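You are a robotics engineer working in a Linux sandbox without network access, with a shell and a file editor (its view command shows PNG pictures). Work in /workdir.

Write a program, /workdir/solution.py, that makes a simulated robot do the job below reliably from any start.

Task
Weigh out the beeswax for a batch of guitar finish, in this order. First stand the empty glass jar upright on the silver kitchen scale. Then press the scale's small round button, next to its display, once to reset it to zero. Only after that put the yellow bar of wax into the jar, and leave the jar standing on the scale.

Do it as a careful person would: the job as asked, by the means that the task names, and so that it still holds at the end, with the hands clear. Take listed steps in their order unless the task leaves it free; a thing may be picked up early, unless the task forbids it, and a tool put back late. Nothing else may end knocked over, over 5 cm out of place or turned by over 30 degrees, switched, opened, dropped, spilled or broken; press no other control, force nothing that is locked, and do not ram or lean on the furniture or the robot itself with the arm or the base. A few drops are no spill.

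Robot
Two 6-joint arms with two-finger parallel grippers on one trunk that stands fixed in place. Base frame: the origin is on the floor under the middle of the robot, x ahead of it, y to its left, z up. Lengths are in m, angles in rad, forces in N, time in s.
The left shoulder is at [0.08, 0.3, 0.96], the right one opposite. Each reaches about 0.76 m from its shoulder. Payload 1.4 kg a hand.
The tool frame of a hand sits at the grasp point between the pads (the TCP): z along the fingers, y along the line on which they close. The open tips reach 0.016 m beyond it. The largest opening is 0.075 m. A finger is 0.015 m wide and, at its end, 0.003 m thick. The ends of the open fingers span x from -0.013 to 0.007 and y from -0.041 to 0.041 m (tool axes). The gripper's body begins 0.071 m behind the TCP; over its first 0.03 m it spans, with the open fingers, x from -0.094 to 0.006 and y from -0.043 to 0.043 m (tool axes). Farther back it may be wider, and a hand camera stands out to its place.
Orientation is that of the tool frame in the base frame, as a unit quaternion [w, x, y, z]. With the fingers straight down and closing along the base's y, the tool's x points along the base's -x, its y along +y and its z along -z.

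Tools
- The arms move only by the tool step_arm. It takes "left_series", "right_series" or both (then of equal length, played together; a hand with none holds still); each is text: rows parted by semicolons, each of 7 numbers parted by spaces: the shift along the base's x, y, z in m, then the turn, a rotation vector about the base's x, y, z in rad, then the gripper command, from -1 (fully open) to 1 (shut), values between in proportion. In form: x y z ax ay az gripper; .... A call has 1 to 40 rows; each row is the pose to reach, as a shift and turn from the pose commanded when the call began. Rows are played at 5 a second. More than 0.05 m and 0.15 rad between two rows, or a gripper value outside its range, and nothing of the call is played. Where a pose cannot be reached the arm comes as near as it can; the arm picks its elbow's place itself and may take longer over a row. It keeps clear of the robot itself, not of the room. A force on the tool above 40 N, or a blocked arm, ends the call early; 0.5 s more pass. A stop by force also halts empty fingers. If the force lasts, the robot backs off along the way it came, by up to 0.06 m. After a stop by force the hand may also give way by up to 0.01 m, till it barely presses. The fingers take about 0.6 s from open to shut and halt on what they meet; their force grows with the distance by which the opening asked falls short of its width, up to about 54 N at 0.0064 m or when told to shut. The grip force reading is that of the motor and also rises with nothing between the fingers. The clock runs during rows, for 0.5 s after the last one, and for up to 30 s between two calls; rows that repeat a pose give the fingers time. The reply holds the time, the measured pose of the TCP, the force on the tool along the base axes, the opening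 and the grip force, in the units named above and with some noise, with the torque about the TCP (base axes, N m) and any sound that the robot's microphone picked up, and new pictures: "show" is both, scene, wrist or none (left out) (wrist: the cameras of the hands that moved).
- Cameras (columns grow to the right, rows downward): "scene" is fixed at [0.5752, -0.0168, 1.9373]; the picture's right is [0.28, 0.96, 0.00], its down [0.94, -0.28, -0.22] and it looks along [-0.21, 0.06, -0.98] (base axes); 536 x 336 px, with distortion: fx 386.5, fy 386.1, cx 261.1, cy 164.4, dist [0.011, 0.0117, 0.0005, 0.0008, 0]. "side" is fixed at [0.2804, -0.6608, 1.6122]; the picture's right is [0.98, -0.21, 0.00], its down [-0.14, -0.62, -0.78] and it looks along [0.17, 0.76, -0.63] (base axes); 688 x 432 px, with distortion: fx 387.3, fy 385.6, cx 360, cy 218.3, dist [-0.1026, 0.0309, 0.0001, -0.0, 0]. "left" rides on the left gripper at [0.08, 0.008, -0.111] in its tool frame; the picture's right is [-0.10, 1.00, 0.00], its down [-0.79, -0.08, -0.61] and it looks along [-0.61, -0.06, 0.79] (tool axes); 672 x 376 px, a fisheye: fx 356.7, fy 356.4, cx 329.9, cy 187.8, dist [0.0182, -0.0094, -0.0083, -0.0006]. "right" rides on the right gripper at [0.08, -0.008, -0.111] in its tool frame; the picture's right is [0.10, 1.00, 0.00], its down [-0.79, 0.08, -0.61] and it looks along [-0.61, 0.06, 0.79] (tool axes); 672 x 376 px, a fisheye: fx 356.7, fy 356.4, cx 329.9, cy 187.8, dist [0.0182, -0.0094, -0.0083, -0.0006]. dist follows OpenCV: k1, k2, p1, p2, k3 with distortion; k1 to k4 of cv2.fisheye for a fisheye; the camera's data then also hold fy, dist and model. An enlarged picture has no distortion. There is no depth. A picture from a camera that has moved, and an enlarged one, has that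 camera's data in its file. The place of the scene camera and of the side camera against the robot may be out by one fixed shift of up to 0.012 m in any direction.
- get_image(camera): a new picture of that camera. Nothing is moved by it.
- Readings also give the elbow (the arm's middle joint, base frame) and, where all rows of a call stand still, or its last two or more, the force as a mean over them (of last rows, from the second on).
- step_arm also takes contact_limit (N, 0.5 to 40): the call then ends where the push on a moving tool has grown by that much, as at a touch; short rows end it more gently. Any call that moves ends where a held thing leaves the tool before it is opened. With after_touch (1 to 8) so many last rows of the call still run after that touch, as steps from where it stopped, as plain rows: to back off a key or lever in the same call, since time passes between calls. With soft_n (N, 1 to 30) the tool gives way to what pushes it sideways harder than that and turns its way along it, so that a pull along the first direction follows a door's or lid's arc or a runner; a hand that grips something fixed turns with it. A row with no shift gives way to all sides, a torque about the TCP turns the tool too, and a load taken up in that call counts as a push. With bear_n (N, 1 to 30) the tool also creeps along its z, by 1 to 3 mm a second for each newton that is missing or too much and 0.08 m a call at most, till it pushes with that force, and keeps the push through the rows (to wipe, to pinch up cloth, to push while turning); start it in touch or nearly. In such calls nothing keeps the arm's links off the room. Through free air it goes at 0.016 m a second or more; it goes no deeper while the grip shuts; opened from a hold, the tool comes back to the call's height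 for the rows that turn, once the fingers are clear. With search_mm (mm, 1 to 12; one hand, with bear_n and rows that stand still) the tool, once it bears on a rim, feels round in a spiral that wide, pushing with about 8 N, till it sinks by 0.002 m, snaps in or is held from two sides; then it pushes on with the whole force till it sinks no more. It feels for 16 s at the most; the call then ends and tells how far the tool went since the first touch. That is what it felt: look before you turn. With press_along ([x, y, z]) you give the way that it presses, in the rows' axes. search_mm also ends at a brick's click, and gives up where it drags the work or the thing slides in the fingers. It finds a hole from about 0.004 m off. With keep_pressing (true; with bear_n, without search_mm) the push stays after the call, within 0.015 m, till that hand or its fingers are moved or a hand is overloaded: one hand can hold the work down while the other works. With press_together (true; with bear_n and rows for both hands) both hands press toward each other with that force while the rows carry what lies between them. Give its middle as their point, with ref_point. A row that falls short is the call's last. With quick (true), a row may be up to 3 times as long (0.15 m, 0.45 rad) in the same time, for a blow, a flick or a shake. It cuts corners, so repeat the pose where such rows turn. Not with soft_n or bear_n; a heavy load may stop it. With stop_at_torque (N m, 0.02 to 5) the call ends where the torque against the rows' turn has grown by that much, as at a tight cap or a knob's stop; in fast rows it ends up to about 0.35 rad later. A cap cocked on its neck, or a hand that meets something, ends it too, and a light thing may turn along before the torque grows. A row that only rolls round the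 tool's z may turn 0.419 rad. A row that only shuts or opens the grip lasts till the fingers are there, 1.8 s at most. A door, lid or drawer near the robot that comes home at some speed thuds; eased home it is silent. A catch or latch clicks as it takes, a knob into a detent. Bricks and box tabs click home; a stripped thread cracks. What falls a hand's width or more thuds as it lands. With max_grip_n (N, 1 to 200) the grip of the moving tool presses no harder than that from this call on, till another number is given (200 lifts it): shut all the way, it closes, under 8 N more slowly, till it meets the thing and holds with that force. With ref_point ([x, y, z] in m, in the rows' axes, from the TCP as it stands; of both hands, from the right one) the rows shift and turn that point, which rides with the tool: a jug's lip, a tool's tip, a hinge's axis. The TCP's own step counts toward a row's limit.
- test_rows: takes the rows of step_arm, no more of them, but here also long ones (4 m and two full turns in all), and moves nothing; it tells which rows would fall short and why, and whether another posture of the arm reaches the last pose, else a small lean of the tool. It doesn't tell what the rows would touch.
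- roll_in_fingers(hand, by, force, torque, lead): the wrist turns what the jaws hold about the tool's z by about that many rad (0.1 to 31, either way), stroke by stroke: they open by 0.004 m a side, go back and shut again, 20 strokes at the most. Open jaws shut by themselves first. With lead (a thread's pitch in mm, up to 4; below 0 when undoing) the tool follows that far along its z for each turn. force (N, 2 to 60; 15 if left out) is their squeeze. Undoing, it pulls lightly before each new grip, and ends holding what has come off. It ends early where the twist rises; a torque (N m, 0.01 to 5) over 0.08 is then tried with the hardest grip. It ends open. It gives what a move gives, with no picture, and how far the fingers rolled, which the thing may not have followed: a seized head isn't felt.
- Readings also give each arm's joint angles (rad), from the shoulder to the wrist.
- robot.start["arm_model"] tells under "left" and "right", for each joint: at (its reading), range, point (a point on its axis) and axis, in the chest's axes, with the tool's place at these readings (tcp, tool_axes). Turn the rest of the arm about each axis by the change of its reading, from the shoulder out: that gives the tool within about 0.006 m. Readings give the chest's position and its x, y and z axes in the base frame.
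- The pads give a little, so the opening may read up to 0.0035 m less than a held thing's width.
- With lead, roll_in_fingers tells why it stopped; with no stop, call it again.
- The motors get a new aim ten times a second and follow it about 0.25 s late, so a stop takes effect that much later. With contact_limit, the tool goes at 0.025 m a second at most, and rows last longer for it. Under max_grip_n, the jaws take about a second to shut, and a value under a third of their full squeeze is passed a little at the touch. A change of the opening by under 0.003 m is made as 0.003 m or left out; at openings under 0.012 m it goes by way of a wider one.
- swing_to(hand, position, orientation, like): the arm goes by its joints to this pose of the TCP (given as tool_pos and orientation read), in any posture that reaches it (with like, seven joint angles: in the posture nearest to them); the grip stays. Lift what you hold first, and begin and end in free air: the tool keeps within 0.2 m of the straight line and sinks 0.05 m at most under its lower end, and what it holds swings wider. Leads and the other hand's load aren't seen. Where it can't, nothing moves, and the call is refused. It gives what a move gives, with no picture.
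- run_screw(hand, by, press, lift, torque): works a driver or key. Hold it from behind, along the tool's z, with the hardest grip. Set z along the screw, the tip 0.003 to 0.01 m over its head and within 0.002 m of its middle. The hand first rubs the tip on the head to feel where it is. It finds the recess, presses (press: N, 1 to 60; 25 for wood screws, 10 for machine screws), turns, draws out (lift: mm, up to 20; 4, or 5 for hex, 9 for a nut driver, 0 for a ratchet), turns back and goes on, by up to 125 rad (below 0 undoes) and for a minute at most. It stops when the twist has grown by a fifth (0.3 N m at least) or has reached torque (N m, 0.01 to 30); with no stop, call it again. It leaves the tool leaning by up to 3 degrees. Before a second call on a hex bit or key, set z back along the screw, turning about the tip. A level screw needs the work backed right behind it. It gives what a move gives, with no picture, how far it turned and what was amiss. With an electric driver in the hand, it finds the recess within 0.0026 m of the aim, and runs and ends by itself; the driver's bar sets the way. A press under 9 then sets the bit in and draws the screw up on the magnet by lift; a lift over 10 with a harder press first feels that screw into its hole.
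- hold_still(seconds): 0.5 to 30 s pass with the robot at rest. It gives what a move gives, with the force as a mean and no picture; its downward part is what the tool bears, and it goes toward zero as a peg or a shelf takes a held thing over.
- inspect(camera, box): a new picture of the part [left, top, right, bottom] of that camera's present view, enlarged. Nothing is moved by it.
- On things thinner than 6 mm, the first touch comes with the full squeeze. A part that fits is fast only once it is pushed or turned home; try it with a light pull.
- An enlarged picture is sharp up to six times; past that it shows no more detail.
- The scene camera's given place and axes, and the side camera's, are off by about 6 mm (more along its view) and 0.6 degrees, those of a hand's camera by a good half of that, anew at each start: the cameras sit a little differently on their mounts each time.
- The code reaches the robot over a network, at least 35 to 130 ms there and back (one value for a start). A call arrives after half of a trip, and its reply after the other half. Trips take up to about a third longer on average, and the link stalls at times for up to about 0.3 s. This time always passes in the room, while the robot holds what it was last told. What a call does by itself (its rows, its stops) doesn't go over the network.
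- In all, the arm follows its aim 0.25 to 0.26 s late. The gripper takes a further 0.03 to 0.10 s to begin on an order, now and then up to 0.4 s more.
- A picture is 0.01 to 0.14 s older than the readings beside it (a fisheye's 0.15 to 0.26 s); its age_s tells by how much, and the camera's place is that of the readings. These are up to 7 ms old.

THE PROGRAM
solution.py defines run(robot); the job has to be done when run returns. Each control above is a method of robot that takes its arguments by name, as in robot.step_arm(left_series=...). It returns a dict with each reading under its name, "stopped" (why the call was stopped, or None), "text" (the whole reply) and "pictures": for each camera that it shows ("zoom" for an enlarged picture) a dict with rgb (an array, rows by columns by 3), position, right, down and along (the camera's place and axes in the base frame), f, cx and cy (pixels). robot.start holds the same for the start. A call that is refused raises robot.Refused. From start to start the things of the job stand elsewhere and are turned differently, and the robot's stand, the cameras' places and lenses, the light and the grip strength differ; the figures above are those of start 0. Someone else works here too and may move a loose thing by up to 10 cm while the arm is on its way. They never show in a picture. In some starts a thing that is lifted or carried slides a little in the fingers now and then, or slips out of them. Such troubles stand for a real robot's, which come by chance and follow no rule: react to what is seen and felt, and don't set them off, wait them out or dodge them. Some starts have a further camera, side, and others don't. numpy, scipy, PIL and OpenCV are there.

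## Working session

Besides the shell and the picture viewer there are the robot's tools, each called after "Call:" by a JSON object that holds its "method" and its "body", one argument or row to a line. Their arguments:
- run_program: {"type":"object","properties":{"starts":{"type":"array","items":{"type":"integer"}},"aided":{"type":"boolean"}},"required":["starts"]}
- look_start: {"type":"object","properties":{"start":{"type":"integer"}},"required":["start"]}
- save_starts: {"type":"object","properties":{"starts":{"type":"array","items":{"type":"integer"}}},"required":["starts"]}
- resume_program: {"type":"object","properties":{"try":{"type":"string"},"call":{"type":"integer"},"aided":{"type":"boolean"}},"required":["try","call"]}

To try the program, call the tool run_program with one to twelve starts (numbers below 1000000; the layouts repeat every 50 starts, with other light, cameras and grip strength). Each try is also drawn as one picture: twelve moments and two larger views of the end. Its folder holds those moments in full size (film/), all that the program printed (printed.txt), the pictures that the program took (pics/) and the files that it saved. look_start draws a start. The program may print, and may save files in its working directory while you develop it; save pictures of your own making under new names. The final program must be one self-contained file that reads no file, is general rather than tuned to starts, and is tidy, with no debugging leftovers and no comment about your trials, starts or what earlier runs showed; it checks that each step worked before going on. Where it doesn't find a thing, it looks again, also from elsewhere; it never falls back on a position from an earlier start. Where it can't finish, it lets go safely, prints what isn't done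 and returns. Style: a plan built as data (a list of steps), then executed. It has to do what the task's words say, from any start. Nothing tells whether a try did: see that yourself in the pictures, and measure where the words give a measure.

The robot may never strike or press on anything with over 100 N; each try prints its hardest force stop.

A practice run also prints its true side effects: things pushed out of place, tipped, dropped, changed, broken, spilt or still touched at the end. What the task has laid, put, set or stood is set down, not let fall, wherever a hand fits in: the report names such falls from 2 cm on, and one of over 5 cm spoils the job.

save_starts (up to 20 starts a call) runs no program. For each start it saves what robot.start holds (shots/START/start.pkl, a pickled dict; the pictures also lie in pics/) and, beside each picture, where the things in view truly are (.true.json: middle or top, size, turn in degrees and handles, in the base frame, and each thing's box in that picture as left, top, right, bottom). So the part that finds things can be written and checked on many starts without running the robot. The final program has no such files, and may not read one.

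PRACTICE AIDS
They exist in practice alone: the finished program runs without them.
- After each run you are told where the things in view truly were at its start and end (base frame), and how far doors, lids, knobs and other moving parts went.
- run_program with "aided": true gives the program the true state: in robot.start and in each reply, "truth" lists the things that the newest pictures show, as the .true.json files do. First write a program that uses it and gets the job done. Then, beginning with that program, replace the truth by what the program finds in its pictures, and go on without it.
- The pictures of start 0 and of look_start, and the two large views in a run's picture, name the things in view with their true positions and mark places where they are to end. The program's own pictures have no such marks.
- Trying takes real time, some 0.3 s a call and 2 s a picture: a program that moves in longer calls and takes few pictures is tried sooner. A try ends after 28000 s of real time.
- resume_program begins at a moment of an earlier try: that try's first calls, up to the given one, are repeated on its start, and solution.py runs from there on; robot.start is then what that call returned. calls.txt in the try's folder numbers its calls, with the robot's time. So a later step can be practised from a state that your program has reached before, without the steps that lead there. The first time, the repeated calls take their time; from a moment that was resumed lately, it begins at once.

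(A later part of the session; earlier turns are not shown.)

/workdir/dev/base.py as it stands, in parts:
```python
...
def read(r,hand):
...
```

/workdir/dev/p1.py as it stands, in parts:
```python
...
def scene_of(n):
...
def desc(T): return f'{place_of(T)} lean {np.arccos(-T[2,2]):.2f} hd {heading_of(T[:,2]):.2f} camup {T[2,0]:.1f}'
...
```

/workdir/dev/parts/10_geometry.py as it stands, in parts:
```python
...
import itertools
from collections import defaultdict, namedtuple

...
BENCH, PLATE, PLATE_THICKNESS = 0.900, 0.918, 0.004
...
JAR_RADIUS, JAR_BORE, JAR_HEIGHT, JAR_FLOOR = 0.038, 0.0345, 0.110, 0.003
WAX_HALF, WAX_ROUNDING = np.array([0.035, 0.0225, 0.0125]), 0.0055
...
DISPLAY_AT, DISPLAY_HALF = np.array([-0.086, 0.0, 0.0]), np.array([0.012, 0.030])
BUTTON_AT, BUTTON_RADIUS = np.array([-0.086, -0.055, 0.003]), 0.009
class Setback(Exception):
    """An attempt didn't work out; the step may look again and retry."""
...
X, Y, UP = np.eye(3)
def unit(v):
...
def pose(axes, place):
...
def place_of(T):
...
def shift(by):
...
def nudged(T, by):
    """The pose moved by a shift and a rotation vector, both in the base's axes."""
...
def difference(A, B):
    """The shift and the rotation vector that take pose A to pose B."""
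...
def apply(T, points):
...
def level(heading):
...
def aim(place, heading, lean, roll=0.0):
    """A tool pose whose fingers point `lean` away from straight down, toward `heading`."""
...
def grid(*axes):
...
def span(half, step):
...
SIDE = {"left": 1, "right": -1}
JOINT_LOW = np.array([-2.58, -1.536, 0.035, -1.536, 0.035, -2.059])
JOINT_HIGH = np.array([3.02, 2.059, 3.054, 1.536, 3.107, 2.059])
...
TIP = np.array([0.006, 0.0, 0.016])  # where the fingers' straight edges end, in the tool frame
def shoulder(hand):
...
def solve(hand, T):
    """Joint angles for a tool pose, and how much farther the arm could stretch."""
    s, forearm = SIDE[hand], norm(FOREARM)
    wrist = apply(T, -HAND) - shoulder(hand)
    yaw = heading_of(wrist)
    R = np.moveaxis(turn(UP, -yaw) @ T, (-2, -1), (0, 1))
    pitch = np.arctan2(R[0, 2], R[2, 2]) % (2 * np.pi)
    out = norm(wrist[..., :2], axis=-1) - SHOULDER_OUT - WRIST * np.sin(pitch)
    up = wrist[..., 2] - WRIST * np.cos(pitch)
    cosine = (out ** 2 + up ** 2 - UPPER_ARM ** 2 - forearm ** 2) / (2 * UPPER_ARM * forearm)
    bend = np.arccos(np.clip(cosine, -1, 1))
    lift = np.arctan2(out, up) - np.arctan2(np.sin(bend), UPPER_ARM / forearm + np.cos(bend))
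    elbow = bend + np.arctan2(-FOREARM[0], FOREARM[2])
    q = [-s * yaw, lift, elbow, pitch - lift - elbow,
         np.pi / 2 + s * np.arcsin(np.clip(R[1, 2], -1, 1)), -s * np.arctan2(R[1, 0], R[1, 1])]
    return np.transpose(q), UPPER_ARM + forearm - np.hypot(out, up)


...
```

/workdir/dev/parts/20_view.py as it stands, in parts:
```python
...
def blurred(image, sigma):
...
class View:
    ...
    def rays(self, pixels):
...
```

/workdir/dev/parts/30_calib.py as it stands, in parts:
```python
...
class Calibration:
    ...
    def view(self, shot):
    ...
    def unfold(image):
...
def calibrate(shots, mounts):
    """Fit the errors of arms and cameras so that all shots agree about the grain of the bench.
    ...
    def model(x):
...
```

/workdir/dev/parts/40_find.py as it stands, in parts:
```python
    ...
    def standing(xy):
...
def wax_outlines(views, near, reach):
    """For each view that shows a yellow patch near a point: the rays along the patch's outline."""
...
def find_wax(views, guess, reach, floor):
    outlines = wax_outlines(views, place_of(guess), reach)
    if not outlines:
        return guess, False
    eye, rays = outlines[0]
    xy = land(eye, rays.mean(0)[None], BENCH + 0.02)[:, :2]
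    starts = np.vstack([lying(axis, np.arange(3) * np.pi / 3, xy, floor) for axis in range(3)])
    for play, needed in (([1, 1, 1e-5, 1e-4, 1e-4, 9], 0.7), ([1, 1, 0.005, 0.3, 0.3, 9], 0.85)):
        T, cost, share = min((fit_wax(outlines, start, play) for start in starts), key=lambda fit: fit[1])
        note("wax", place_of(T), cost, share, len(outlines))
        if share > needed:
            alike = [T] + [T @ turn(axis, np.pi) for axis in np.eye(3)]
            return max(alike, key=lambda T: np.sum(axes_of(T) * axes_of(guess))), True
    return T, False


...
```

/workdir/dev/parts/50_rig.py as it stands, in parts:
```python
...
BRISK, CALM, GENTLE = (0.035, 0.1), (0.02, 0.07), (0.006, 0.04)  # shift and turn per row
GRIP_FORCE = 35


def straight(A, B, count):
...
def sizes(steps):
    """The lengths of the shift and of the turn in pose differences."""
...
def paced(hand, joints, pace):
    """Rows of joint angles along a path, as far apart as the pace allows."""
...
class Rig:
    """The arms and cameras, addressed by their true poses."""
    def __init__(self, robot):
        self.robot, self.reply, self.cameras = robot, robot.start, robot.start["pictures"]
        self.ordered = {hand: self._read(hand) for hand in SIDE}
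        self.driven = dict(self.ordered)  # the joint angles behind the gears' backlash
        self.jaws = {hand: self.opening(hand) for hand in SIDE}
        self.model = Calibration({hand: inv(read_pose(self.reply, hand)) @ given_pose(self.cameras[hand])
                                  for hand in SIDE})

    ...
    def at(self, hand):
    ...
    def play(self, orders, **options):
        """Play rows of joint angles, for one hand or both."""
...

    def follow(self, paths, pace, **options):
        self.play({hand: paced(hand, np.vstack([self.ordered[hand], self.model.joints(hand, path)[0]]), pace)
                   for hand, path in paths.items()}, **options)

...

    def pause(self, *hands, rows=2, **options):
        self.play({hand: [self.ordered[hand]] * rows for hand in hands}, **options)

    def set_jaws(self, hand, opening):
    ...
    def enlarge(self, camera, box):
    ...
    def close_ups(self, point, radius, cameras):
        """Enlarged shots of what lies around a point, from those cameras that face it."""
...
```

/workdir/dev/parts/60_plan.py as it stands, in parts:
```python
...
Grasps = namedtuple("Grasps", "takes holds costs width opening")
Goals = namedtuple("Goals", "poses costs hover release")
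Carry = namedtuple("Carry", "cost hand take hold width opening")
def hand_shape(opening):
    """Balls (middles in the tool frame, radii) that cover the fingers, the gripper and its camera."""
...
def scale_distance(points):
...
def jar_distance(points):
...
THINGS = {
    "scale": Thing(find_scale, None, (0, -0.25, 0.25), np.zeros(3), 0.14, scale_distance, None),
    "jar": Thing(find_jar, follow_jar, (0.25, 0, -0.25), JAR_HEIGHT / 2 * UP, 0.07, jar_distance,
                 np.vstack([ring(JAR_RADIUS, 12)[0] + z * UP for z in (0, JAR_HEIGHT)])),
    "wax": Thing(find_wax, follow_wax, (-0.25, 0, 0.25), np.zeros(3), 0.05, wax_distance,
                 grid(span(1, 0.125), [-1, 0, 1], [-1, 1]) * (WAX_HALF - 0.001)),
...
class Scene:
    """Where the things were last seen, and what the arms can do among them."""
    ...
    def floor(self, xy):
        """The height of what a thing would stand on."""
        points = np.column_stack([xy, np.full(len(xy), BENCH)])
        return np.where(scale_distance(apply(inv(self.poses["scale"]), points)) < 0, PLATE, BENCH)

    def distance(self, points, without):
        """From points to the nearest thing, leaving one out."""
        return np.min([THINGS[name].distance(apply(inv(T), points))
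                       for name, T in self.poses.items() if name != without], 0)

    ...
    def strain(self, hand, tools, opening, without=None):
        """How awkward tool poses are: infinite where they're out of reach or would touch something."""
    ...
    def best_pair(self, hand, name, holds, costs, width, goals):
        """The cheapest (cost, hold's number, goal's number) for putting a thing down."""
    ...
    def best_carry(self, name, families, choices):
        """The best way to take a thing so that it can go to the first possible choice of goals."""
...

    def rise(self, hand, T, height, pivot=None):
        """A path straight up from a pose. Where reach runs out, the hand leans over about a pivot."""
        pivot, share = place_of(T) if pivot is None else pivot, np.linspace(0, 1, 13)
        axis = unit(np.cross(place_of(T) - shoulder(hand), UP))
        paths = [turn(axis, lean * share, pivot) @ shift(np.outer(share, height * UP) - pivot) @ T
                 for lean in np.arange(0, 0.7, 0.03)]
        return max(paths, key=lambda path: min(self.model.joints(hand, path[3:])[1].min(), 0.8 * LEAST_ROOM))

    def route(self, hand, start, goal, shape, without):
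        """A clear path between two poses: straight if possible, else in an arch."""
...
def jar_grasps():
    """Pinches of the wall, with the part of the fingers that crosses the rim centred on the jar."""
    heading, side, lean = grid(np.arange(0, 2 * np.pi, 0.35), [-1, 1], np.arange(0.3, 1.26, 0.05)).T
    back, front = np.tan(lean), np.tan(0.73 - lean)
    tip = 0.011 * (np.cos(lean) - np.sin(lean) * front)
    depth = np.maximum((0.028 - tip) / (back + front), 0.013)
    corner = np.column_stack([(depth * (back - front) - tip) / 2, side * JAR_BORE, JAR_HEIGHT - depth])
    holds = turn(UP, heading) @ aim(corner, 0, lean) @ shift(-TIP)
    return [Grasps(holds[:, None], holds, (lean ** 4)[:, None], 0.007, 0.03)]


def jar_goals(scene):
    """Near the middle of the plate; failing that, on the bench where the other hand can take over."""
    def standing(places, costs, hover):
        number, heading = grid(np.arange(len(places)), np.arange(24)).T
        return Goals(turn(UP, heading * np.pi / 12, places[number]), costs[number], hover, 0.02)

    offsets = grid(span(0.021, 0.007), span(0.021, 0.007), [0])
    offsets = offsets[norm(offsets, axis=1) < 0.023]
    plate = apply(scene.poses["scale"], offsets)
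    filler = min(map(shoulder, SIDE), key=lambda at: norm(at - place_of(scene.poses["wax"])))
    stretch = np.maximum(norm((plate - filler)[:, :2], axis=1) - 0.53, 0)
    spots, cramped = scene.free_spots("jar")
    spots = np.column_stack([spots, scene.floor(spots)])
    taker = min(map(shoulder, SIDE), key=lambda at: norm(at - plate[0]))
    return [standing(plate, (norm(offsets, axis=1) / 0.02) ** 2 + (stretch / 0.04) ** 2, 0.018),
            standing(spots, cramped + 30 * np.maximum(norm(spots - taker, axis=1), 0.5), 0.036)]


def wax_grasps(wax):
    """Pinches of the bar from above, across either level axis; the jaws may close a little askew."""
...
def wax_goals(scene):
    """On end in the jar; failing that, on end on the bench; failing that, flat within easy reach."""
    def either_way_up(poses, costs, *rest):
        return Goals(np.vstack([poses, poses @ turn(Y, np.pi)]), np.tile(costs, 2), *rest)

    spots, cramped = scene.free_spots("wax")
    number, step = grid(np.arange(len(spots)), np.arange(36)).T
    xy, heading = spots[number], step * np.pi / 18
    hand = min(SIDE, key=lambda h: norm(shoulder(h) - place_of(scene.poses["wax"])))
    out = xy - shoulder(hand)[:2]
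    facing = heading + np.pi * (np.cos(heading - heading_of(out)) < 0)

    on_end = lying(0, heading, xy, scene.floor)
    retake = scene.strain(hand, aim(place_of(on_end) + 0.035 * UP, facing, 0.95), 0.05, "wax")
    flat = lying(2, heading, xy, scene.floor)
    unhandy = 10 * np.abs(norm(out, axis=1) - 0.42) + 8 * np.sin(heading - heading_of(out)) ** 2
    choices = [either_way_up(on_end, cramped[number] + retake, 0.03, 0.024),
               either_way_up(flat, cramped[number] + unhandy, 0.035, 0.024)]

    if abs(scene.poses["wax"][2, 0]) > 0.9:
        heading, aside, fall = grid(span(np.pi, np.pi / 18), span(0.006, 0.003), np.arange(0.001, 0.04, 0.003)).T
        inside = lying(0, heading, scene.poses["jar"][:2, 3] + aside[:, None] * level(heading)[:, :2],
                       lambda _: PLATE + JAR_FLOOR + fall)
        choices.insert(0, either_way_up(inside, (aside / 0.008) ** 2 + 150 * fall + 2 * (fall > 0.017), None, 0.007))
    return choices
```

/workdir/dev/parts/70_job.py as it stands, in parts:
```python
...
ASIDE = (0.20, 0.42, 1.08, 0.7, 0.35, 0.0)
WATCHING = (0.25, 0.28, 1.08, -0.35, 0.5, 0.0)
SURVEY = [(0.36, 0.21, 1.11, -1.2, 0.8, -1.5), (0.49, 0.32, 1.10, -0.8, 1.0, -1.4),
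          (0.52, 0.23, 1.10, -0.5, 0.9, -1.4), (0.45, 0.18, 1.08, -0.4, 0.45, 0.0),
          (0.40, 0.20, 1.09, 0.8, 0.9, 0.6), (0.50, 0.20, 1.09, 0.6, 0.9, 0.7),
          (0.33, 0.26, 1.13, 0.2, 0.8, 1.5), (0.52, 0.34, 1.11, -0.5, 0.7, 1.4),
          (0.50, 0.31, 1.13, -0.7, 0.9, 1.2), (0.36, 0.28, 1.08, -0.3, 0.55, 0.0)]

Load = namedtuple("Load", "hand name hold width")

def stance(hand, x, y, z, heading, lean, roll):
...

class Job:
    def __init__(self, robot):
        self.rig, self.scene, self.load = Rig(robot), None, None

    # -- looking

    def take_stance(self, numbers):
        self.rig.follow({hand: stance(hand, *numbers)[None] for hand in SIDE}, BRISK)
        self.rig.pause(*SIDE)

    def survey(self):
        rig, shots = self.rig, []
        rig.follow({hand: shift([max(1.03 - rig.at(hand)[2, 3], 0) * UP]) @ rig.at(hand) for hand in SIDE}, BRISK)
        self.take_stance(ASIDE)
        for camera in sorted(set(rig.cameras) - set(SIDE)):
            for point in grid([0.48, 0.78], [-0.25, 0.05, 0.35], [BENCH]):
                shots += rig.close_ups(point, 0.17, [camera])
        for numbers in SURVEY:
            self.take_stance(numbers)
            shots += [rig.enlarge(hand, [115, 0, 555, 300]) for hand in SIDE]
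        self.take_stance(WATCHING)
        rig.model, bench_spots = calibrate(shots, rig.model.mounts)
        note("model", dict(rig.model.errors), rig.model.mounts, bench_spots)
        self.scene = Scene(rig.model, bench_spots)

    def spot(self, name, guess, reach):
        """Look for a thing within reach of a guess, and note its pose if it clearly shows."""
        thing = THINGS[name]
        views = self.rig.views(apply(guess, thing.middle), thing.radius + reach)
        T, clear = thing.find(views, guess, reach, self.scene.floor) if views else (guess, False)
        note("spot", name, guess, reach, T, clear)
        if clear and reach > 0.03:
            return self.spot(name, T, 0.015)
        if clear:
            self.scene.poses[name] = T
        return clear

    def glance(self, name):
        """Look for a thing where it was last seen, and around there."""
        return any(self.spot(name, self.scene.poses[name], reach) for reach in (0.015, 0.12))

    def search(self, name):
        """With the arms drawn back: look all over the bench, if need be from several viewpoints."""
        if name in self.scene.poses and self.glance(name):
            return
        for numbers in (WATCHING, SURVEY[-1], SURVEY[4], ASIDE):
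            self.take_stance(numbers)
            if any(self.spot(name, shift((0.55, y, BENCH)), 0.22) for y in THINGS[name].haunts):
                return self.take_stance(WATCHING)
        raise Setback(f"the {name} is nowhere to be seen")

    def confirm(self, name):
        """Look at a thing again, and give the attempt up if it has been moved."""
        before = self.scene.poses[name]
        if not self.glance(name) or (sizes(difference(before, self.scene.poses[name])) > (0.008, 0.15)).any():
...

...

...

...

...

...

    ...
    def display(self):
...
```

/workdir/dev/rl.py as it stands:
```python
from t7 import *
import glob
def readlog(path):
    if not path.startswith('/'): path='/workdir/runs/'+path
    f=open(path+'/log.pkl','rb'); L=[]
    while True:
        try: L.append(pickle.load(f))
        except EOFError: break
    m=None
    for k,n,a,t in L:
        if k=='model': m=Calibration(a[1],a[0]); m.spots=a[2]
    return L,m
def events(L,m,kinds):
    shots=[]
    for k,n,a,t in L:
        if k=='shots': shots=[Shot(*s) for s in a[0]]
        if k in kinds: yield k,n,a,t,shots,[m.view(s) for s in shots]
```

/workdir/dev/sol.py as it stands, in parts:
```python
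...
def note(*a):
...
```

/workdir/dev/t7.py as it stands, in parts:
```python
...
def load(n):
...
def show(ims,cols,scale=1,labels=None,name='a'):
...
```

View /workdir/view/a.png

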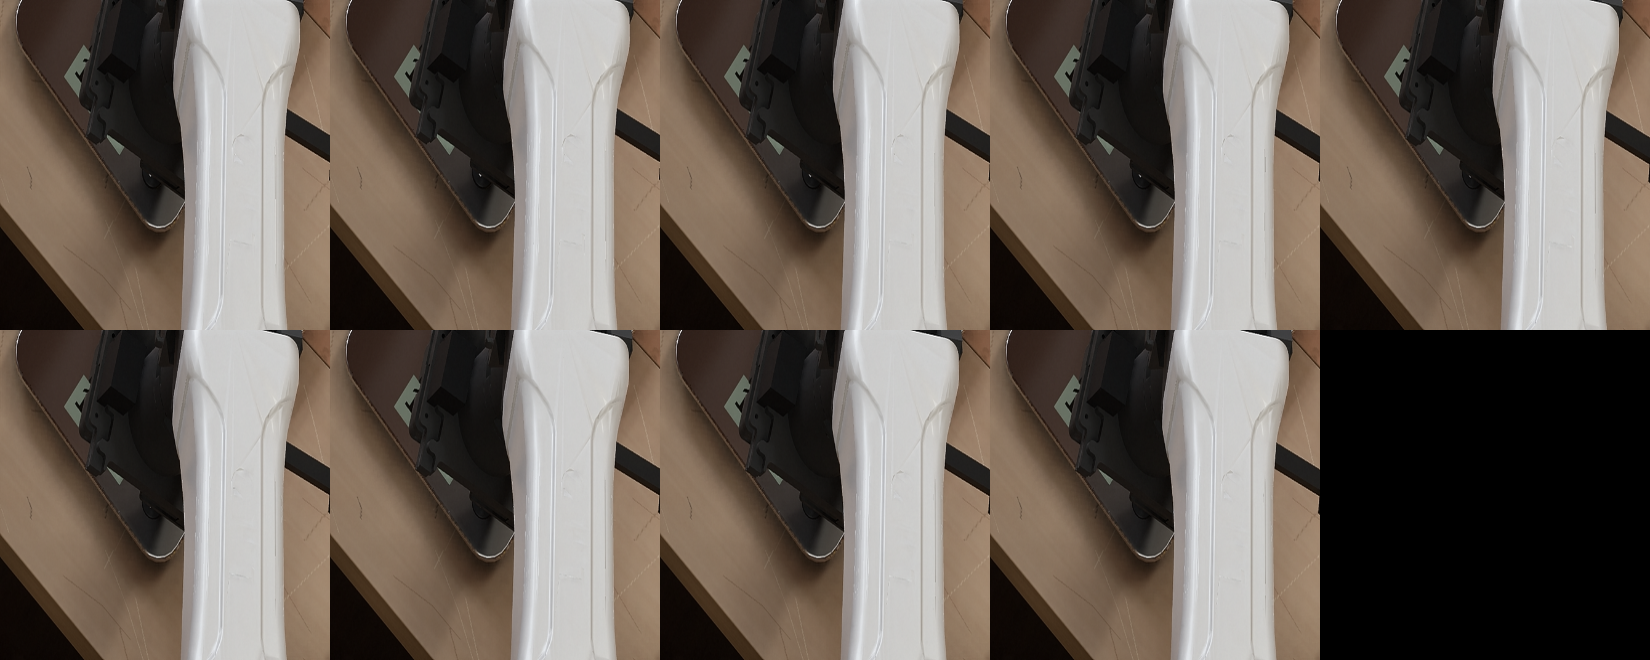

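```bash
cd /workdir/dev; python3 - <<'E'
def sub(p,a,b):
    s=open(p).read(); assert s.count(a)==1,(p,a,s.count(a)); open(p,'w').write(s.replace(a,b))
def between(p,a,b,new):
    s=open(p).read(); i=s.index(a); j=s.index(b,i); open(p,'w').write(s[:i]+new+s[j:])
sub('parts/10_geometry.py','np.clip(cosine, -1, 1))\n    lift','np.clip(cosine, -1, 0.995))\n    lift')
sub('parts/10_geometry.py','import defaultdict, namedtuple','import Counter, defaultdict, namedtuple')
p='parts/50_rig.py'
sub(p,'''        self.jaws = {''','''        self.lead = {hand: np.zeros(6) for hand in SIDE}  # how far orders must go beyond the aim
        self.jaws = {''')
between(p,'    def follow(','    def pause(','''    def follow(self, paths, pace):
        """Move one hand or both through true poses."""
        orders = {}
        for hand, path in paths.items():
            joints = np.clip(self.model.joints(hand, nudged(path, self.lead[hand]))[0], JOINT_LOW, JOINT_HIGH)
            orders[hand] = paced(hand, np.vstack([self.ordered[hand], joints]), pace)
        self.play(orders)

    def settle(self, hand, goal, within):
        """Order more and more until the soft joints have got there. Returns the distance left."""
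        before = self.lead[hand]
        for _ in range(6):
            left = difference(self.at(hand), goal)
            note("settle", left * ([1000] * 3 + [57.3] * 3))
            if (sizes(left) < (within, 15 * within)).all():
                break
            self.lead[hand] = np.clip(self.lead[hand] + 0.6 * left, before - MOST_LEAD, before + MOST_LEAD)
            self.follow({hand: goal[None]}, GENTLE)
        return norm(place_of(goal) - place_of(self.at(hand)))

''')
sub(p,'GRIP_FORCE = 35\n','MOST_LEAD = np.repeat([0.012, 0.04], 3)\nGRIP_FORCE = 35\n')
p='parts/60_plan.py'
between(p,'    def rise(','        axis = unit','''    def rise(self, hand, T, height):
        """A path straight up from a pose. Where reach runs out, it bends toward the shoulder."""
        pivot, share = place_of(T), np.linspace(0, 1, 13)
''')
sub(p,'(lean ** 4)[:, None], 0.007, 0.03)','(lean ** 4)[:, None], 0.006, 0.03)')
sub(p,'''        choices.insert(0, either_way_up(inside, (aside / 0.008) ** 2 + 150 * fall + 2 * (fall > 0.017), None, 0.007))
    return choices
''','''        choices.insert(0, either_way_up(inside, (aside / 0.008) ** 2 + 150 * fall + 2 * (fall > 0.017),
                                        PLATE + JAR_HEIGHT + WAX_HALF[0] + 0.02, 0.007))
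    return choices


def button_press(scene):
    """The hand that gets at the button best, and its pose in the scale's frame as it touches."""
    heading, lean = grid(span(np.pi, 0.2), np.arange(0.3, 1.0, 0.05)).T
    presses = aim(BUTTON_AT - 0.002 * level(heading), heading, lean) @ shift(-TIP)
    costs = {hand: scene.strain(hand, shift(0.02 * UP) @ scene.poses["scale"] @ presses, 0) + lean
             + scene.strain(hand, shift(0.002 * UP) @ scene.poses["scale"] @ presses, 0) for hand in SIDE}
    hand = min(SIDE, key=lambda h: costs[h].min())
    if np.isinf(costs[hand].min()):
        raise Setback("no hand can reach the button")
    return hand, presses[costs[hand].argmin()]
''')
sub(p,'(stretch / 0.04) ** 2, 0.018)','(stretch / 0.04) ** 2)')
sub(p,'0.5), 0.036)]','0.5))]')
sub(p,'def standing(places, costs, hover):','def standing(places, costs):')
sub(p,'costs[number], hover, 0.02)','costs[number], PLATE + 0.018, 0.02)')
sub(p,'retake, 0.03, 0.024)','retake, BENCH + WAX_HALF[0] + 0.025, 0.024)')
sub(p,'unhandy, 0.035, 0.024)','unhandy, BENCH + WAX_HALF[2] + 0.035, 0.024)')
sub(p,'Goals = namedtuple("Goals", "poses costs hover release")','# Poses to put a thing in, the height at which it is brought there, and how much the jaws then open.\nGoals = namedtuple("Goals", "poses costs hover release")')
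p='parts/40_find.py'
sub(p,'''    eye, rays = outlines[0]
''','''    eye, rays = max(outlines, key=lambda o: norm(o[1].std(0)) * norm(o[0] - place_of(guess)))
''')
open(p,'a').write('''def wax_shows_in(views, jar):
    """Whether a yellow patch lies in the lower part of the jar as seen from two sides."""
    inside = apply(jar, (JAR_FLOOR + WAX_HALF[0]) * UP)
    misses = [norm(np.cross(inside - eye, unit(rays.mean(0)))) for eye, rays in wax_outlines(views, inside, 0)]
    note("inside", np.array(misses))
    return np.sum(np.less(misses, 0.018)) >= 2


def read_display(view, scale):
    """The number on the display with "#" for each sign that isn't a zero, or None if it's illegible."""
    step = 0.0004
    grey = view.unfold(view.rgb.mean(2), apply(scale, DISPLAY_AT + [0.018, 0.036, 0]),
                       -step * scale[:3, 1], -step * scale[:3, 0], (180, 90))
    ink, paper = np.percentile(blurred(grey, 0.7)[25:65, 40:140], [4, 70])
    if paper - ink < 25:
        return None
    contours, nesting = cv2.findContours(np.uint8(blurred(grey, 0.7) > (ink + paper) / 2),
                                         cv2.RETR_TREE, cv2.CHAIN_APPROX_SIMPLE)
    boxes, parents = np.array([cv2.boundingRect(c) for c in contours]) * step, nesting[0, :, 3]
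    panel = np.argmax([cv2.contourArea(c) for c in contours])
    signs = sorted(np.flatnonzero((parents == panel) & (boxes[:, 2] > 0.003)), key=lambda k: boxes[k, 0])
    if len(signs) < 2 or boxes[signs, 2].max() > 0.014 or not 0.013 < boxes[signs, 3].max() < 0.02:
        return None
    if abs(boxes[signs[0], 0] + boxes[signs[-1], ::2].sum() - 180 * step) > 0.007:
        return None
    return "".join("0" if (boxes[parents == k, 3] > 0.008).any() else "#" for k in signs[:-1])


''')
p='parts/70_job.py'
s=open(p).read(); i=s.index('class Job:')
open(p,'w').write(s[:i]+'''class Job:
    """What the robot knows about the job, and the actions that the plan is made of."""

    def __init__(self, robot):
        self.rig, self.scene, self.load = Rig(robot), None, None
        self.reading, self.clicked, self.filled = None, False, False

    # -- looking

    def spot(self, name, guess, reach):
        """Look for a thing within reach of a guess, and note its pose if it clearly shows."""
        thing = THINGS[name]
        views = self.rig.views(apply(guess, thing.middle), thing.radius + reach)
        T, clear = thing.find(views, guess, reach, self.scene.floor) if views else (guess, False)
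        note("spot", name, guess, reach, T, clear)
        if clear and reach > NEAR:
            return self.spot(name, T, NEAR)
        if clear:
            self.scene.poses[name] = T
        return clear

    def glance(self, name):
        """Look for a thing where it was last seen, and around there."""
        return any(self.spot(name, self.scene.poses[name], reach) for reach in (NEAR, AROUND))

    def confirm(self, name):
        """Look at a thing again, and give the attempt up if it has been moved."""
        before = self.scene.poses[name]
        if not self.glance(name) or (sizes(difference(before, self.scene.poses[name])) > (0.008, 0.15)).any():
            raise Setback(f"the {name} isn't where it was")

    def take_stock(self):
        """Look at all things again and read the display. What doesn't show is forgotten."""
        rig, poses = self.rig, self.scene.poses
        for name in THINGS:
            if name == "wax":
                self.filled = "jar" in poses and wax_shows_in(rig.views(apply(poses["jar"], 0.04 * UP), 0.06), poses["jar"])
            if name in poses and (name == "wax" and self.filled or not self.glance(name)):
                del poses[name]
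        views = rig.views(apply(poses["scale"], DISPLAY_AT), 0.05) if "scale" in poses else []
        readings = Counter(filter(None, (read_display(view, poses["scale"]) for view in views)))
        self.reading = max(readings, key=readings.get, default=None)
        note("display", poses.get("scale"), readings)

    def holding(self):
        return self.load is not None and abs(self.rig.opening(self.load.hand) - self.load.width) < 0.004

    def check_load(self):
        """Make sure that the load is still held, and measure how it sits. Returns its pose."""
        hand, name, hold, _ = self.load
        if not self.holding():
            raise Setback(f"the {name} isn't between the fingers")
        thing, tool = THINGS[name], self.rig.at(hand)
        expected = tool @ inv(hold)
        T, clear = thing.follow(self.rig.views(apply(expected, thing.middle), thing.radius + 0.01), expected, tool)
        note("held", name, expected, tool, T, clear)
        if clear:
            self.load = self.load._replace(hold=inv(T) @ tool)
        return T if clear else expected

    # -- moving

    def take_stance(self, numbers):
        self.rig.follow({hand: stance(hand, *numbers)[None] for hand in SIDE}, BRISK)
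        self.rig.pause(*SIDE)

    def travel(self, hand, goal, within=0.003):
        points, radii = hand_shape(self.load.width if self.load else self.rig.jaws[hand])
        if self.load:
            points = np.vstack([points, apply(inv(self.load.hold), THINGS[self.load.name].surface)])
            radii = np.pad(radii, (0, len(points) - len(radii)))
        path = self.scene.route(hand, self.rig.at(hand), goal, (points, radii), self.load and self.load.name)
        self.rig.follow({hand: path}, CALM if self.load else BRISK)
        self.rig.settle(hand, goal, within)

    def descend(self, hand, path):
        """Go down a path that `Scene.rise` gave, in stages. Tells whether the hand got to its foot."""
        for part in np.array_split(path[-2::-1], min(int(np.ptp(path[:, 2, 3]) / 0.021) + 1, 4)):
            self.rig.follow({hand: part}, GENTLE)
            if self.rig.settle(hand, part[-1], 0.0015) > 0.004:
                return False
        return True

    def pick(self, name, families, choices):
        rig, scene = self.rig, self.scene
        _, hand, take, hold, width, rig.jaws[hand] = carry = scene.best_carry(name, families, choices)
        note("carry", carry)
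        for height in (0.09, 0.04):
            self.travel(hand, scene.rise(hand, scene.poses[name] @ take, height)[-1])
            self.confirm(name)
        if not self.descend(hand, scene.rise(hand, scene.poses[name] @ take, 0.04)):
            raise Setback("something is in the fingers' way")
        self.load = Load(hand, name, hold, width)
        rig.set_jaws(hand, 0)
        if not self.holding():
            raise Setback(f"the fingers missed the {name}")
        path = scene.rise(hand, rig.at(hand), 0.036)
        rig.follow({hand: path}, GENTLE)
        rig.settle(hand, path[-1], 0.003)

    def way_down(self, choices):
        """For the load as it now sits: the best goal, the path that rises from it, and the opening there."""
        hand, name, hold, width = self.load
        for goals in choices:
            detour = sizes(difference(self.rig.at(hand) @ inv(hold), goals.poses)) @ (3, 0.3)
            cost, _, number = self.scene.best_pair(hand, name, hold[None], [0], width,
                                                   goals._replace(costs=goals.costs + detour))
            if np.isfinite(cost):
                goal = goals.poses[number]
                note("goal", goal, cost)
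                return goal, self.scene.rise(hand, goal @ hold, goals.hover - goal[2, 3]), width + goals.release
        raise Setback(f"the {name} can't be put down as it is held")

    def put(self, choices, target):
        rig, (hand, name, *_) = self.rig, self.load
        for round_ in range(4):
            self.check_load()
            goal, path, opening = self.way_down(choices(self.scene))
            arrived = round_ and (sizes(difference(rig.at(hand), path[-1])) < (0.012, 0.2)).all()
            self.travel(hand, path[-1])
            if arrived:
                break
            if not self.glance(target):
                raise Setback(f"the {target} isn't where it was")
        try:
            self.descend(hand, path)
            if self.check_load()[2, 3] > goal[2, 3] + 0.007:
                raise Setback(f"the {name} won't go all the way down")
        except Setback:
            rig.follow({hand: path[path[:, 2, 3] >= min(rig.at(hand)[2, 3], path[-1, 2, 3])]}, GENTLE)
            raise
        self.release(opening)

    def release(self, opening):
        hand, name, hold, _ = self.load
        self.scene.poses[name], self.load = self.rig.at(hand) @ inv(hold), None
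        self.rig.set_jaws(hand, opening)
        self.rig.lead[hand] = np.zeros(6)

    def withdraw(self):
        """Lower whatever is still held onto what lies below it, let go and draw the hands back."""
        rig, scene = self.rig, self.scene
        if self.holding():
            hand, name, hold, _ = self.load
            surface = apply(rig.at(hand) @ inv(hold), THINGS[name].surface)
            drop = np.min(surface[:, 2] - scene.floor(surface[:, :2]))
            self.descend(hand, straight(shift(-drop * UP) @ rig.at(hand), rig.at(hand), 13))
        if self.load:
            self.release(max(rig.opening(self.load.hand), self.load.width) + 0.012)
        for hand in SIDE:
            home = stance(hand, *WATCHING)
            if norm(place_of(home) - place_of(rig.at(hand))) > 0.03:
                rig.follow({hand: scene.rise(hand, rig.at(hand), max(home[2, 3] - rig.at(hand)[2, 3], 0))}, GENTLE)
                self.travel(hand, home, 0.01)
                rig.pause(hand)

    def recover(self):
        """After an attempt: unless a load is still held, get the hands clear and see how things stand."""
        if self.scene and not self.holding():
            self.withdraw()
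            self.take_stock()

    # -- the plan's actions

    def survey(self):
        rig, shots = self.rig, []
        rig.follow({hand: shift([max(1.03 - rig.at(hand)[2, 3], 0) * UP]) @ rig.at(hand) for hand in SIDE}, BRISK)
        self.take_stance(ASIDE)
        for camera in sorted(set(rig.cameras) - set(SIDE)):
            for point in grid([0.48, 0.78], [-0.25, 0.05, 0.35], [BENCH]):
                shots += rig.close_ups(point, 0.17, [camera])
        for numbers in SURVEY:
            self.take_stance(numbers)
            shots += [rig.enlarge(hand, [115, 0, 555, 300]) for hand in SIDE]
        self.take_stance(WATCHING)
        note("shots", shots)
        rig.model, bench_spots = calibrate(shots, rig.model.mounts)
        note("model", dict(rig.model.errors), rig.model.mounts, bench_spots)
        self.scene = Scene(rig.model, bench_spots)

    def search(self):
        """Look all over the bench for the things that are missing, if need be from several viewpoints."""
        for numbers in (WATCHING, SURVEY[-1], SURVEY[4], ASIDE):
            self.take_stance(numbers)
            if all(any(self.spot(name, shift((0.55, y, BENCH)), WIDE) for y in THINGS[name].haunts)
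                   for name in self.missing()):
                return
        raise Setback(f"the {self.missing()[0]} is nowhere to be seen")

    def move_jar(self):
        if not self.load:
            self.pick("jar", jar_grasps(), jar_goals(self.scene))
        self.put(jar_goals, "scale")

    def move_wax(self):
        if not self.load:
            self.pick("wax", wax_grasps(self.scene.poses["wax"]), wax_goals(self.scene))
        self.put(wax_goals, "jar")

    def press_button(self):
        """One stroke with the shut fingertips: deeper and deeper until the click, and a little beyond."""
        rig, scene = self.rig, self.scene
        hand, press = button_press(scene)
        rig.jaws[hand] = 0
        self.travel(hand, scene.rise(hand, scene.poses["scale"] @ press, 0.035)[-1])
        self.confirm("scale")
        touch = scene.poses["scale"] @ press
        if not self.descend(hand, scene.rise(hand, shift(0.006 * UP) @ touch, 0.029)):
            raise Setback("something is in the fingers' way")
        for depth in np.arange(0.007, 0.04, 0.007):
            rig.follow({hand: shift([-depth * UP]) @ touch}, GENTLE)
            note("press", depth, difference(touch, rig.at(hand)))
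            if "click" in rig.reply.get("heard", ""):
                self.clicked = True
                rig.follow({hand: shift([-(depth + 0.005) * UP] * 2) @ touch}, GENTLE)
                break
        rig.follow({hand: shift([0.015 * UP]) @ touch}, CALM)

    # -- the plan's checks

    def calibrated(self):
        return self.scene is not None

    def missing(self):
        return [name for name in THINGS if name not in self.scene.poses and not (name == "wax" and self.filled)]

    def all_found(self):
        return not self.missing()

    def jar_on_scale(self):
        return norm(place_of(self.scene.poses["jar"]) - place_of(self.scene.poses["scale"])) < 0.03

    def zeroed(self):
        return self.reading == "0" or self.clicked and len(self.reading or "") < 3

    def wax_on_end(self):
        return self.filled or abs(self.scene.poses["wax"][2, 0]) > 0.9

    def wax_in_jar(self):
        return self.filled


Step = namedtuple("Step", "name act done attempts")
PLAN = [
    Step("calibrate the arms and cameras", Job.survey, Job.calibrated, 2),
    Step("find the scale, the jar and the wax", Job.search, Job.all_found, 4),
    Step("stand the jar on the scale", Job.move_jar, Job.jar_on_scale, 7),
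    Step("zero the scale", Job.press_button, Job.zeroed, 3),
    Step("stand the wax on end", Job.move_wax, Job.wax_on_end, 9),
    Step("lower the wax into the jar", Job.move_wax, Job.wax_in_jar, 7),
]


def run(robot):
    """Keep working on the first step of the plan whose result doesn't show."""
    def attempt(name, action):
        try:
            action(job)
        except (Setback, robot.Refused) as why:
            print(f"Setback ({name}): {why}")
            note("setback", str(why))

    job, tries = Job(robot), Counter()
    while left := list(itertools.dropwhile(lambda step: step.done(job), PLAN)):
        step = left[0]
        if tries[step] == step.attempts:
            if job.calibrated():
                attempt("let go", Job.withdraw)
            print("Not done:", "; ".join(step.name for step in left))
            return
        tries[step] += 1
        note("step", step.name)
        attempt(step.name, step.act)
        attempt("draw back", Job.recover)
    print("Done: the jar stands on the zeroed scale, with the wax in it.")
''')
sub(p,'Load = namedtuple','NEAR, AROUND, WIDE = 0.015, 0.12, 0.22  # how far from a guess a look reaches\n\nLoad = namedtuple')
sub('parts/60_plan.py','''        return np.min([THINGS[name].distance(apply(inv(T), points))
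                       for name, T in self.poses.items() if name != without], 0)''','''        return np.min([THINGS[name].distance(apply(inv(T), points))
                       for name, T in self.poses.items() if name != without], 0, initial=1)''')
sub('parts/60_plan.py','''        return np.where(scale_distance(apply(inv(self.poses["scale"]), points)) < 0, PLATE, BENCH)''','''        on_scale = "scale" in self.poses and scale_distance(apply(inv(self.poses["scale"]), points)) < 0
        return np.where(on_scale, PLATE, points[:, 2])''')
E
cat > ed.py <<'E'
def sub(p,a,b):
    p='/workdir/dev/parts/'+p; s=open(p).read(); assert s.count(a)==1,(p,a,s.count(a)); open(p,'w').write(s.replace(a,b))
def between(p,a,b,new):
    p='/workdir/dev/parts/'+p; s=open(p).read(); i=s.index(a); j=s.index(b,i); open(p,'w').write(s[:i]+new+s[j:])
G,V,C,F,R,P,J='10_geometry.py','20_view.py','30_calib.py','40_find.py','50_rig.py','60_plan.py','70_job.py'
E
sh build.sh; cat > r3.py <<'E'
from rl import *
from p1 import scene_of,desc
for r in ('009_start0','009_start2'):
    L,m=readlog(r)
    for k,n,a,t,shots,views in events(L,m,['display']): print(n,[read_display(v,a[0]) for v in views])
for k,n,a,t,shots,views in events(L,m,['spot']):
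    if n in (310,318): print(find_wax(views,a[1],a[2],lambda xy:np.full(len(xy),BENCH))[1])
    if n in (294,396): sol.note=print; print(wax_shows_in(views,a[3])); sol.note=lambda *a:0
for n in range(30):
    sc=scene_of(n); sc.poses['jar']=sc.poses['scale']@shift([-.015,-.01,0]); h,p=button_press(sc); T=sc.poses['scale']@p
    pts,rad=hand_shape(0); P=apply(T,pts); far=pts[:,2]<-.02
    print(n,h,desc(T),'room %.2f'%sc.model.joints(h,T)[1],'jar gap %.0f'%(1000*(jar_distance(apply(inv(sc.poses['jar']),P))-rad).min()),'low %.0f'%(1000*(P[far,2]-rad[far]).min()-900))
E
python3 r3.py
```

```text
96 ['0', None, None, '#0###']
173 ['##0', None, '##0', '##0']
177 ['##0', None, '##0', '##0']
181 ['##0', None, '##0', '##0']
185 ['##0', None, '##0', '##0']
96 ['0', None, '0', '0']
173 ['##0', None, '##0', '#####']
177 ['##0', None, '##0', None]
213 ['0', None, '0', '##']
217 ['0', None, '0', '##']
290 ['0', None, '0', '##']
392 ['##', None, '##', '#']
inside []
False
True
True
inside [0.001 0.005 0.003 0.001]
True
0 right [ 0.441 -0.039  0.938] lean 0.60 hd 0.34 camup -0.6 room 0.96 jar gap 7 low 51
1 right [ 0.436 -0.158  0.938] lean 0.60 hd 0.20 camup -0.6 room 1.04 jar gap 7 low 51
2 right [ 0.379 -0.099  0.938] lean 0.60 hd 0.51 camup -0.6 room 1.04 jar gap 7 low 51
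3 right [ 0.528 -0.107  0.938] lean 0.60 hd 0.40 camup -0.6 room 0.80 jar gap 7 low 51
4 right [ 0.517 -0.159  0.938] lean 0.60 hd 0.59 camup -0.6 room 0.92 jar gap 7 low 51
5 right [ 0.395 -0.159  0.938] lean 0.60 hd 0.98 camup -0.6 room 0.93 jar gap 7 low 51
6 right [ 0.498 -0.103  0.938] lean 0.60 hd 0.37 camup -0.6 room 0.96 jar gap 7 low 51
7 right [ 0.427 -0.056  0.938] lean 0.60 hd 1.12 camup -0.6 room 0.90 jar gap 7 low 51
8 right [ 0.512 -0.129  0.938] lean 0.60 hd 0.50 camup -0.6 room 0.94 jar gap 7 low 51
9 right [ 0.521 -0.24   0.938] lean 0.60 hd 0.43 camup -0.6 room 0.94 jar gap 7 low 51
10 right [ 0.479 -0.158  0.938] lean 0.60 hd 0.60 camup -0.6 room 0.98 jar gap 7 low 51
11 right [ 0.424 -0.165  0.938] lean 0.60 hd 0.25 camup -0.6 room 1.05 jar gap 7 low 51
12 right [ 0.402 -0.046  0.938] lean 0.60 hd 0.51 camup -0.6 room 1.02 jar gap 7 low 51
13 right [ 0.473 -0.035  0.938] lean 0.60 hd 0.53 camup -0.6 room 0.94 jar gap 7 low 51
14 right [ 0.577 -0.082  0.937] lean 0.70 hd 0.43 camup -0.6 room 0.56 jar gap 18 low 49
15 right [0.469 0.009 0.938] lean 0.60 hd 0.40 camup -0.6 room 0.72 jar gap 6 low 51
16 right [ 0.428 -0.089  0.938] lean 0.60 hd 0.71 camup -0.6 room 1.02 jar gap 7 low 51
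17 right [ 0.438 -0.083  0.938] lean 0.60 hd 0.81 camup -0.6 room 0.99 jar gap 7 low 51
18 right [ 0.456 -0.052  0.938] lean 0.60 hd 0.63 camup -0.6 room 0.98 jar gap 7 low 51
19 right [ 0.43  -0.138  0.938] lean 0.60 hd 0.66 camup -0.6 room 1.02 jar gap 7 low 51
20 right [ 0.533 -0.103  0.938] lean 0.60 hd 0.71 camup -0.6 room 0.70 jar gap 7 low 51
21 right [ 0.553 -0.108  0.937] lean 0.65 hd 0.54 camup -0.6 room 0.71 jar gap 12 low 50
22 right [0.459 0.018 0.938] lean 0.60 hd 0.57 camup -0.6 room 0.76 jar gap 7 low 51
23 right [ 0.528 -0.107  0.938] lean 0.60 hd 0.40 camup -0.6 room 0.80 jar gap 7 low 51
24 right [ 0.45  -0.104  0.938] lean 0.60 hd 0.77 camup -0.6 room 0.98 jar gap 7 low 51
25 right [ 0.504 -0.109  0.938] lean 0.60 hd 0.63 camup -0.6 room 0.93 jar gap 7 low 51
26 right [ 0.465 -0.055  0.938] lean 0.60 hd 0.48 camup -0.6 room 0.97 jar gap 7 low 51
27 right [ 0.494 -0.029  0.938] lean 0.60 hd 0.72 camup -0.6 room 0.74 jar gap 7 low 51
28 right [ 0.524 -0.112  0.938] lean 0.60 hd 0.52 camup -0.6 room 0.84 jar gap 7 low 51
29 right [ 0.445 -0.032  0.938] lean 0.60 hd 0.90 camup -0.6 room 0.94 jar gap 7 low 51
```

```bash
cd /workdir/dev; grep -n "calibration\|edges\|spot\|held\|wax" ../runs/009_start0/log.txt | cut -c1-200; sed -n '22,32p' ../runs/009_start0/log.txt | cut -c1-250;  python3 - <<'E'
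from rl import *
L,m=readlog('009_start0')
for k,n,a,t in L:
    if k=='calibration': print(a)
E
```

```text
27:[56] calibration 1615 0.41
33:[62] edges [ 0.542 -0.003 -0.262] [0.5299999713897705, 0.5, 0.4000000059604645, 0.6100000143051147]
34:[62] spot scale 0.22 ok at [542.   -3.3 918. ] moved [ -8.   -3.3  18.    0.    0.  -15. ] up 0.0 | err [-2.   2.7  9. ] tilt 0 foot [0.9, 0.918]
36:[66] edges [ 0.543 -0.003 -0.26 ] [0.5600000023841858, 0.33000001311302185, 0.3100000023841858, 0.6000000238418579]
37:[66] spot scale 0.015 ok at [542.5  -3.3 918. ] moved [0.5 0.  0.  0.  0.  0.1] up 0.0 | err [-1.5  2.7  9. ] tilt 0 foot [0.9, 0.918]
43:[74] edges [0.491 0.297] [0.5400000214576721, 0.2800000011920929, 0.3100000023841858, 0.4000000059604645]
44:[74] spot jar 0.22 ok at [491.  296.8 955. ] moved [-59.   46.8   0.    0.    0.    0. ] up 0.0 | err [-3.   2.8  0. ] tilt 0 foot [0.9, 1.01]
46:[78] edges [0.491 0.297] [0.5600000023841858, 0.1899999976158142, 0.28999999165534973, 0.44999998807907104]
47:[78] spot jar 0.015 ok at [491.3 296.8 955. ] moved [0.3 0.  0.  0.  0.  0. ] up 0.0 | err [-2.7  2.8  0. ] tilt 0 foot [0.9, 1.01]
53:[86] wax [ 0.479 -0.311  0.913] 154.576 0.988 4
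54:[86] spot wax 0.22 ok at [ 478.7 -311.2  912.5] moved [-71.3 -61.2  12.5  -0.   -0.   87.5] up 0.0 | err [-1.3  1.8  0.5] tilt 0 foot [0.9, 0.925]
56:[90] wax [ 0.479 -0.311  0.913] 127.46 1.0 4
57:[90] spot wax 0.015 ok at [ 478.6 -311.2  912.5] moved [-0.1  0.  -0.  -0.   0.  -0.1] up 0.0 | err [-1.4  1.8  0.5] tilt 0 foot [0.9, 0.925]
69:[101] edges [0.491 0.297] [0.44999998807907104, 0.1599999964237213, 0.46000000834465027]
70:[101] spot jar 0.015 ok at [491.3 296.7 955. ] moved [ 0.  -0.2  0.   0.   0.   0. ] up 0.0 | err [-2.7  2.7  0. ] tilt 0 foot [0.9, 1.01]
75:[106] edges [0.491 0.297] [0.3400000035762787, 0.1599999964237213, 0.3100000023841858, 0.41999998688697815]
76:[106] spot jar 0.015 ok at [491.3 296.5 955. ] moved [ 0.  -0.2  0.   0.   0.   0. ] up 0.0 | err [-2.7  2.5  0. ] tilt 0 foot [0.9, 1.01]
102:[122] held jar  ok at [495.8 297.3 956.5] moved [ 4.9  1.6  0.1  1.3 -1.3 -0. ] up 2.2 | err [-2.2  2.3 -0.5] tilt 2 foot [0.899, 1.014]
113:[130] held jar  ok at [492.6 297.  993.8] moved [-1. -0.  2. -0. -0.  0.] up 1.6 | err [-2.4  2.   1.8] tilt 2 foot [0.935, 1.048]
125:[138] edges [ 0.542 -0.003 -0.262] [0.25, 0.28999999165534973, 0.25, 0.5899999737739563]
126:[138] spot scale 0.015 ok at [542.3  -3.3 918. ] moved [-0.2  0.   0.   0.   0.  -0.1] up 0.0 | err [-1.7  2.7  9. ] tilt 0 foot [0.9, 0.918]
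129:[142] held jar  ok at [532.1  -9.  989.8] moved [-0.  -0.  -2.   0.  -0.6  0. ] up 0.5 | err [-1.9  2.  -0.2] tilt 0 foot [0.935, 1.045]
148:[153] held jar  ok at [533.7  -7.6 973.9] moved [ 0.  -1.   0.5 -0.6  0.6  0. ] up 0.9 | err [-2.3  2.4  0.9] tilt 0 foot [0.918, 1.029]
155:[161] edges [ 0.543 -0.003 -0.26 ] [0.5199999809265137, 0.3199999928474426, 0.4000000059604645, 0.5799999833106995]
156:[161] spot scale 0.015 ok at [542.5  -3.3 918. ] moved [0.2 0.  0.  0.  0.  0.1] up 0.0 | err [-1.5  2.7  9. ] tilt 0 foot [0.9, 0.918]
158:[165] edges [ 0.533 -0.008] [0.5799999833106995, 0.12999999523162842, 0.18000000715255737, 0.47999998927116394]
159:[165] spot jar 0.015 ok at [533.3  -8.2 973. ] moved [-0.3  1.  -0.5  0.7 -0.4 30. ] up 0.0 | err [-1.7  2.8  0. ] tilt 0 foot [0.918, 1.028]
161:[169] wax [ 0.479 -0.311  0.913] 56.694 1.0 4
162:[169] spot wax 0.015 ok at [ 478.6 -311.2  912.5] moved [-0.   0.  -0.  -0.   0.   0.1] up 0.0 | err [-1.4  1.8  0.5] tilt 0 foot [0.9, 0.925]
[48] call t=35.7 l n2 [ 501.2  309.5 1131.8] dq[ 3.   9.5 -2.9  0.6  8.  -6.6] F[2.3 0.1 1.8] w75.0 g0.0 r n2 [ 500.2 -309.9 1133.6] dq[ -1.   11.1 -13.   13.5   0.9 -11.3] F[ 3.  -0.7  2.6] w75.0 g0.1   
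[51] call t=39.6 l n16 [ 363.6  281.4 1082.1] dq[-8.7 12.6 -8.  -3.5 -8.1 -8.3] F[5.4 2.3 4.1] w75.0 g0.0 r n16 [ 364.8 -280.8 1083.5] dq[ -8.3  13.3 -12.1  -6.1 -11.1  -8.9] F[ 2.5 -1.1  2. ] w75.0 g0.1   
[52] call t=40.6 l n2 [ 363.5  281.4 1081.9] dq[ -8.7  12.1  -6.8  -4.   -8.6 -10.2] F[3.2 1.1 2.5] w75.0 g0.0 r n2 [ 364.6 -280.8 1083.4] dq[ -8.4  12.  -10.5  -6.7 -11.9 -11.2] F[ 3.1 -0.9  2.2] w75.0 g0.1   
[55] call t=42.2 l n4 [ 254.5  280.9 1082.8] dq[ -8.9  12.1 -10.1  -7.1  -1.9   4.1] F[2.1 1.2 2.2] w75.0 g0.1 r n4 [ 253.1 -279.  1084. ] dq[ 5.1  2.2 -8.2 -8.4  3.9  8.8] F[ 0.7 -2.2  2.4] w75.0 g0.0   
[56] call t=43.1 l n2 [ 254.5  281.  1082.9] dq[ -9.5  12.3 -10.7  -6.6  -2.2   3.5] F[1.1 0.9 2.3] w75.0 g0.1 r n2 [ 253.1 -278.9 1084.1] dq[ 3.5  2.6 -8.8 -7.9  1.2  7.9] F[ 1.4 -1.4  2.3] w75.0 g0.1   
[56] calibration 1615 0.41
[56] model 
[56] step stand the jar on the scale
[57] call t=55.7 l n1 [ 253.9  276.5 1082.5] dq[-3.3  0.6 -5.9 -0.2  4.6 -1.8] F[-0.4 -1.9  1.2] w75.0 g0.1 r n1 [ 252.1 -278.4 1079.1] dq[ 2.3 -9.9 -1.8 -1.7  3.7 -3.8] F[0.2 0.3 1.6] w75.0 g0.1   
[58] call t=56.6 l n2 [ 253.9  276.5 1082.5] dq[-3.3  0.6 -5.9 -0.2  4.6 -1.8] F[-0.3 -1.3  0.9] w75.0 g0.0 r n2 [ 252.1 -278.4 1079.1] dq[ 2.3 -9.9 -1.8 -1.7  3.7 -3.8] F[-0.1  0.7  1.4] w75.0 g0.0   
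[62] shots scene right left side
(1615, np.float64(0.4107795341566416), array([319, 253,  82, 116,  46, 162,  56,  49, 267, 131,  44,  70,  76,  15,  56,  39,  47,  50,  58,  24,  42,  13,  44,  63, 102,  58,  32,  53,  50,  41,  56]), array([-0. ,  0.2, -1.3,  0.8,  1.5, -1. , -0. ,  1. ,  0.8, -1.3,  0.7, -0.1,  0.1,  0.5,  2.2, -0.8,  0.9,  0.7, -0. , -0.2,  1. , -1. , -1.1, -0.6,  0.9,  0.8,  2.3, -0.1,  1.1, -0.2,  0.6, -1.1,
        0.5,  0.7,  1.4,  0.9, -0.5,  0.6,  2.1,  0.6, -0.4,  0.7,  1.1, -0. ,  2.1, -0.7,  0.9, -0.8]))
```

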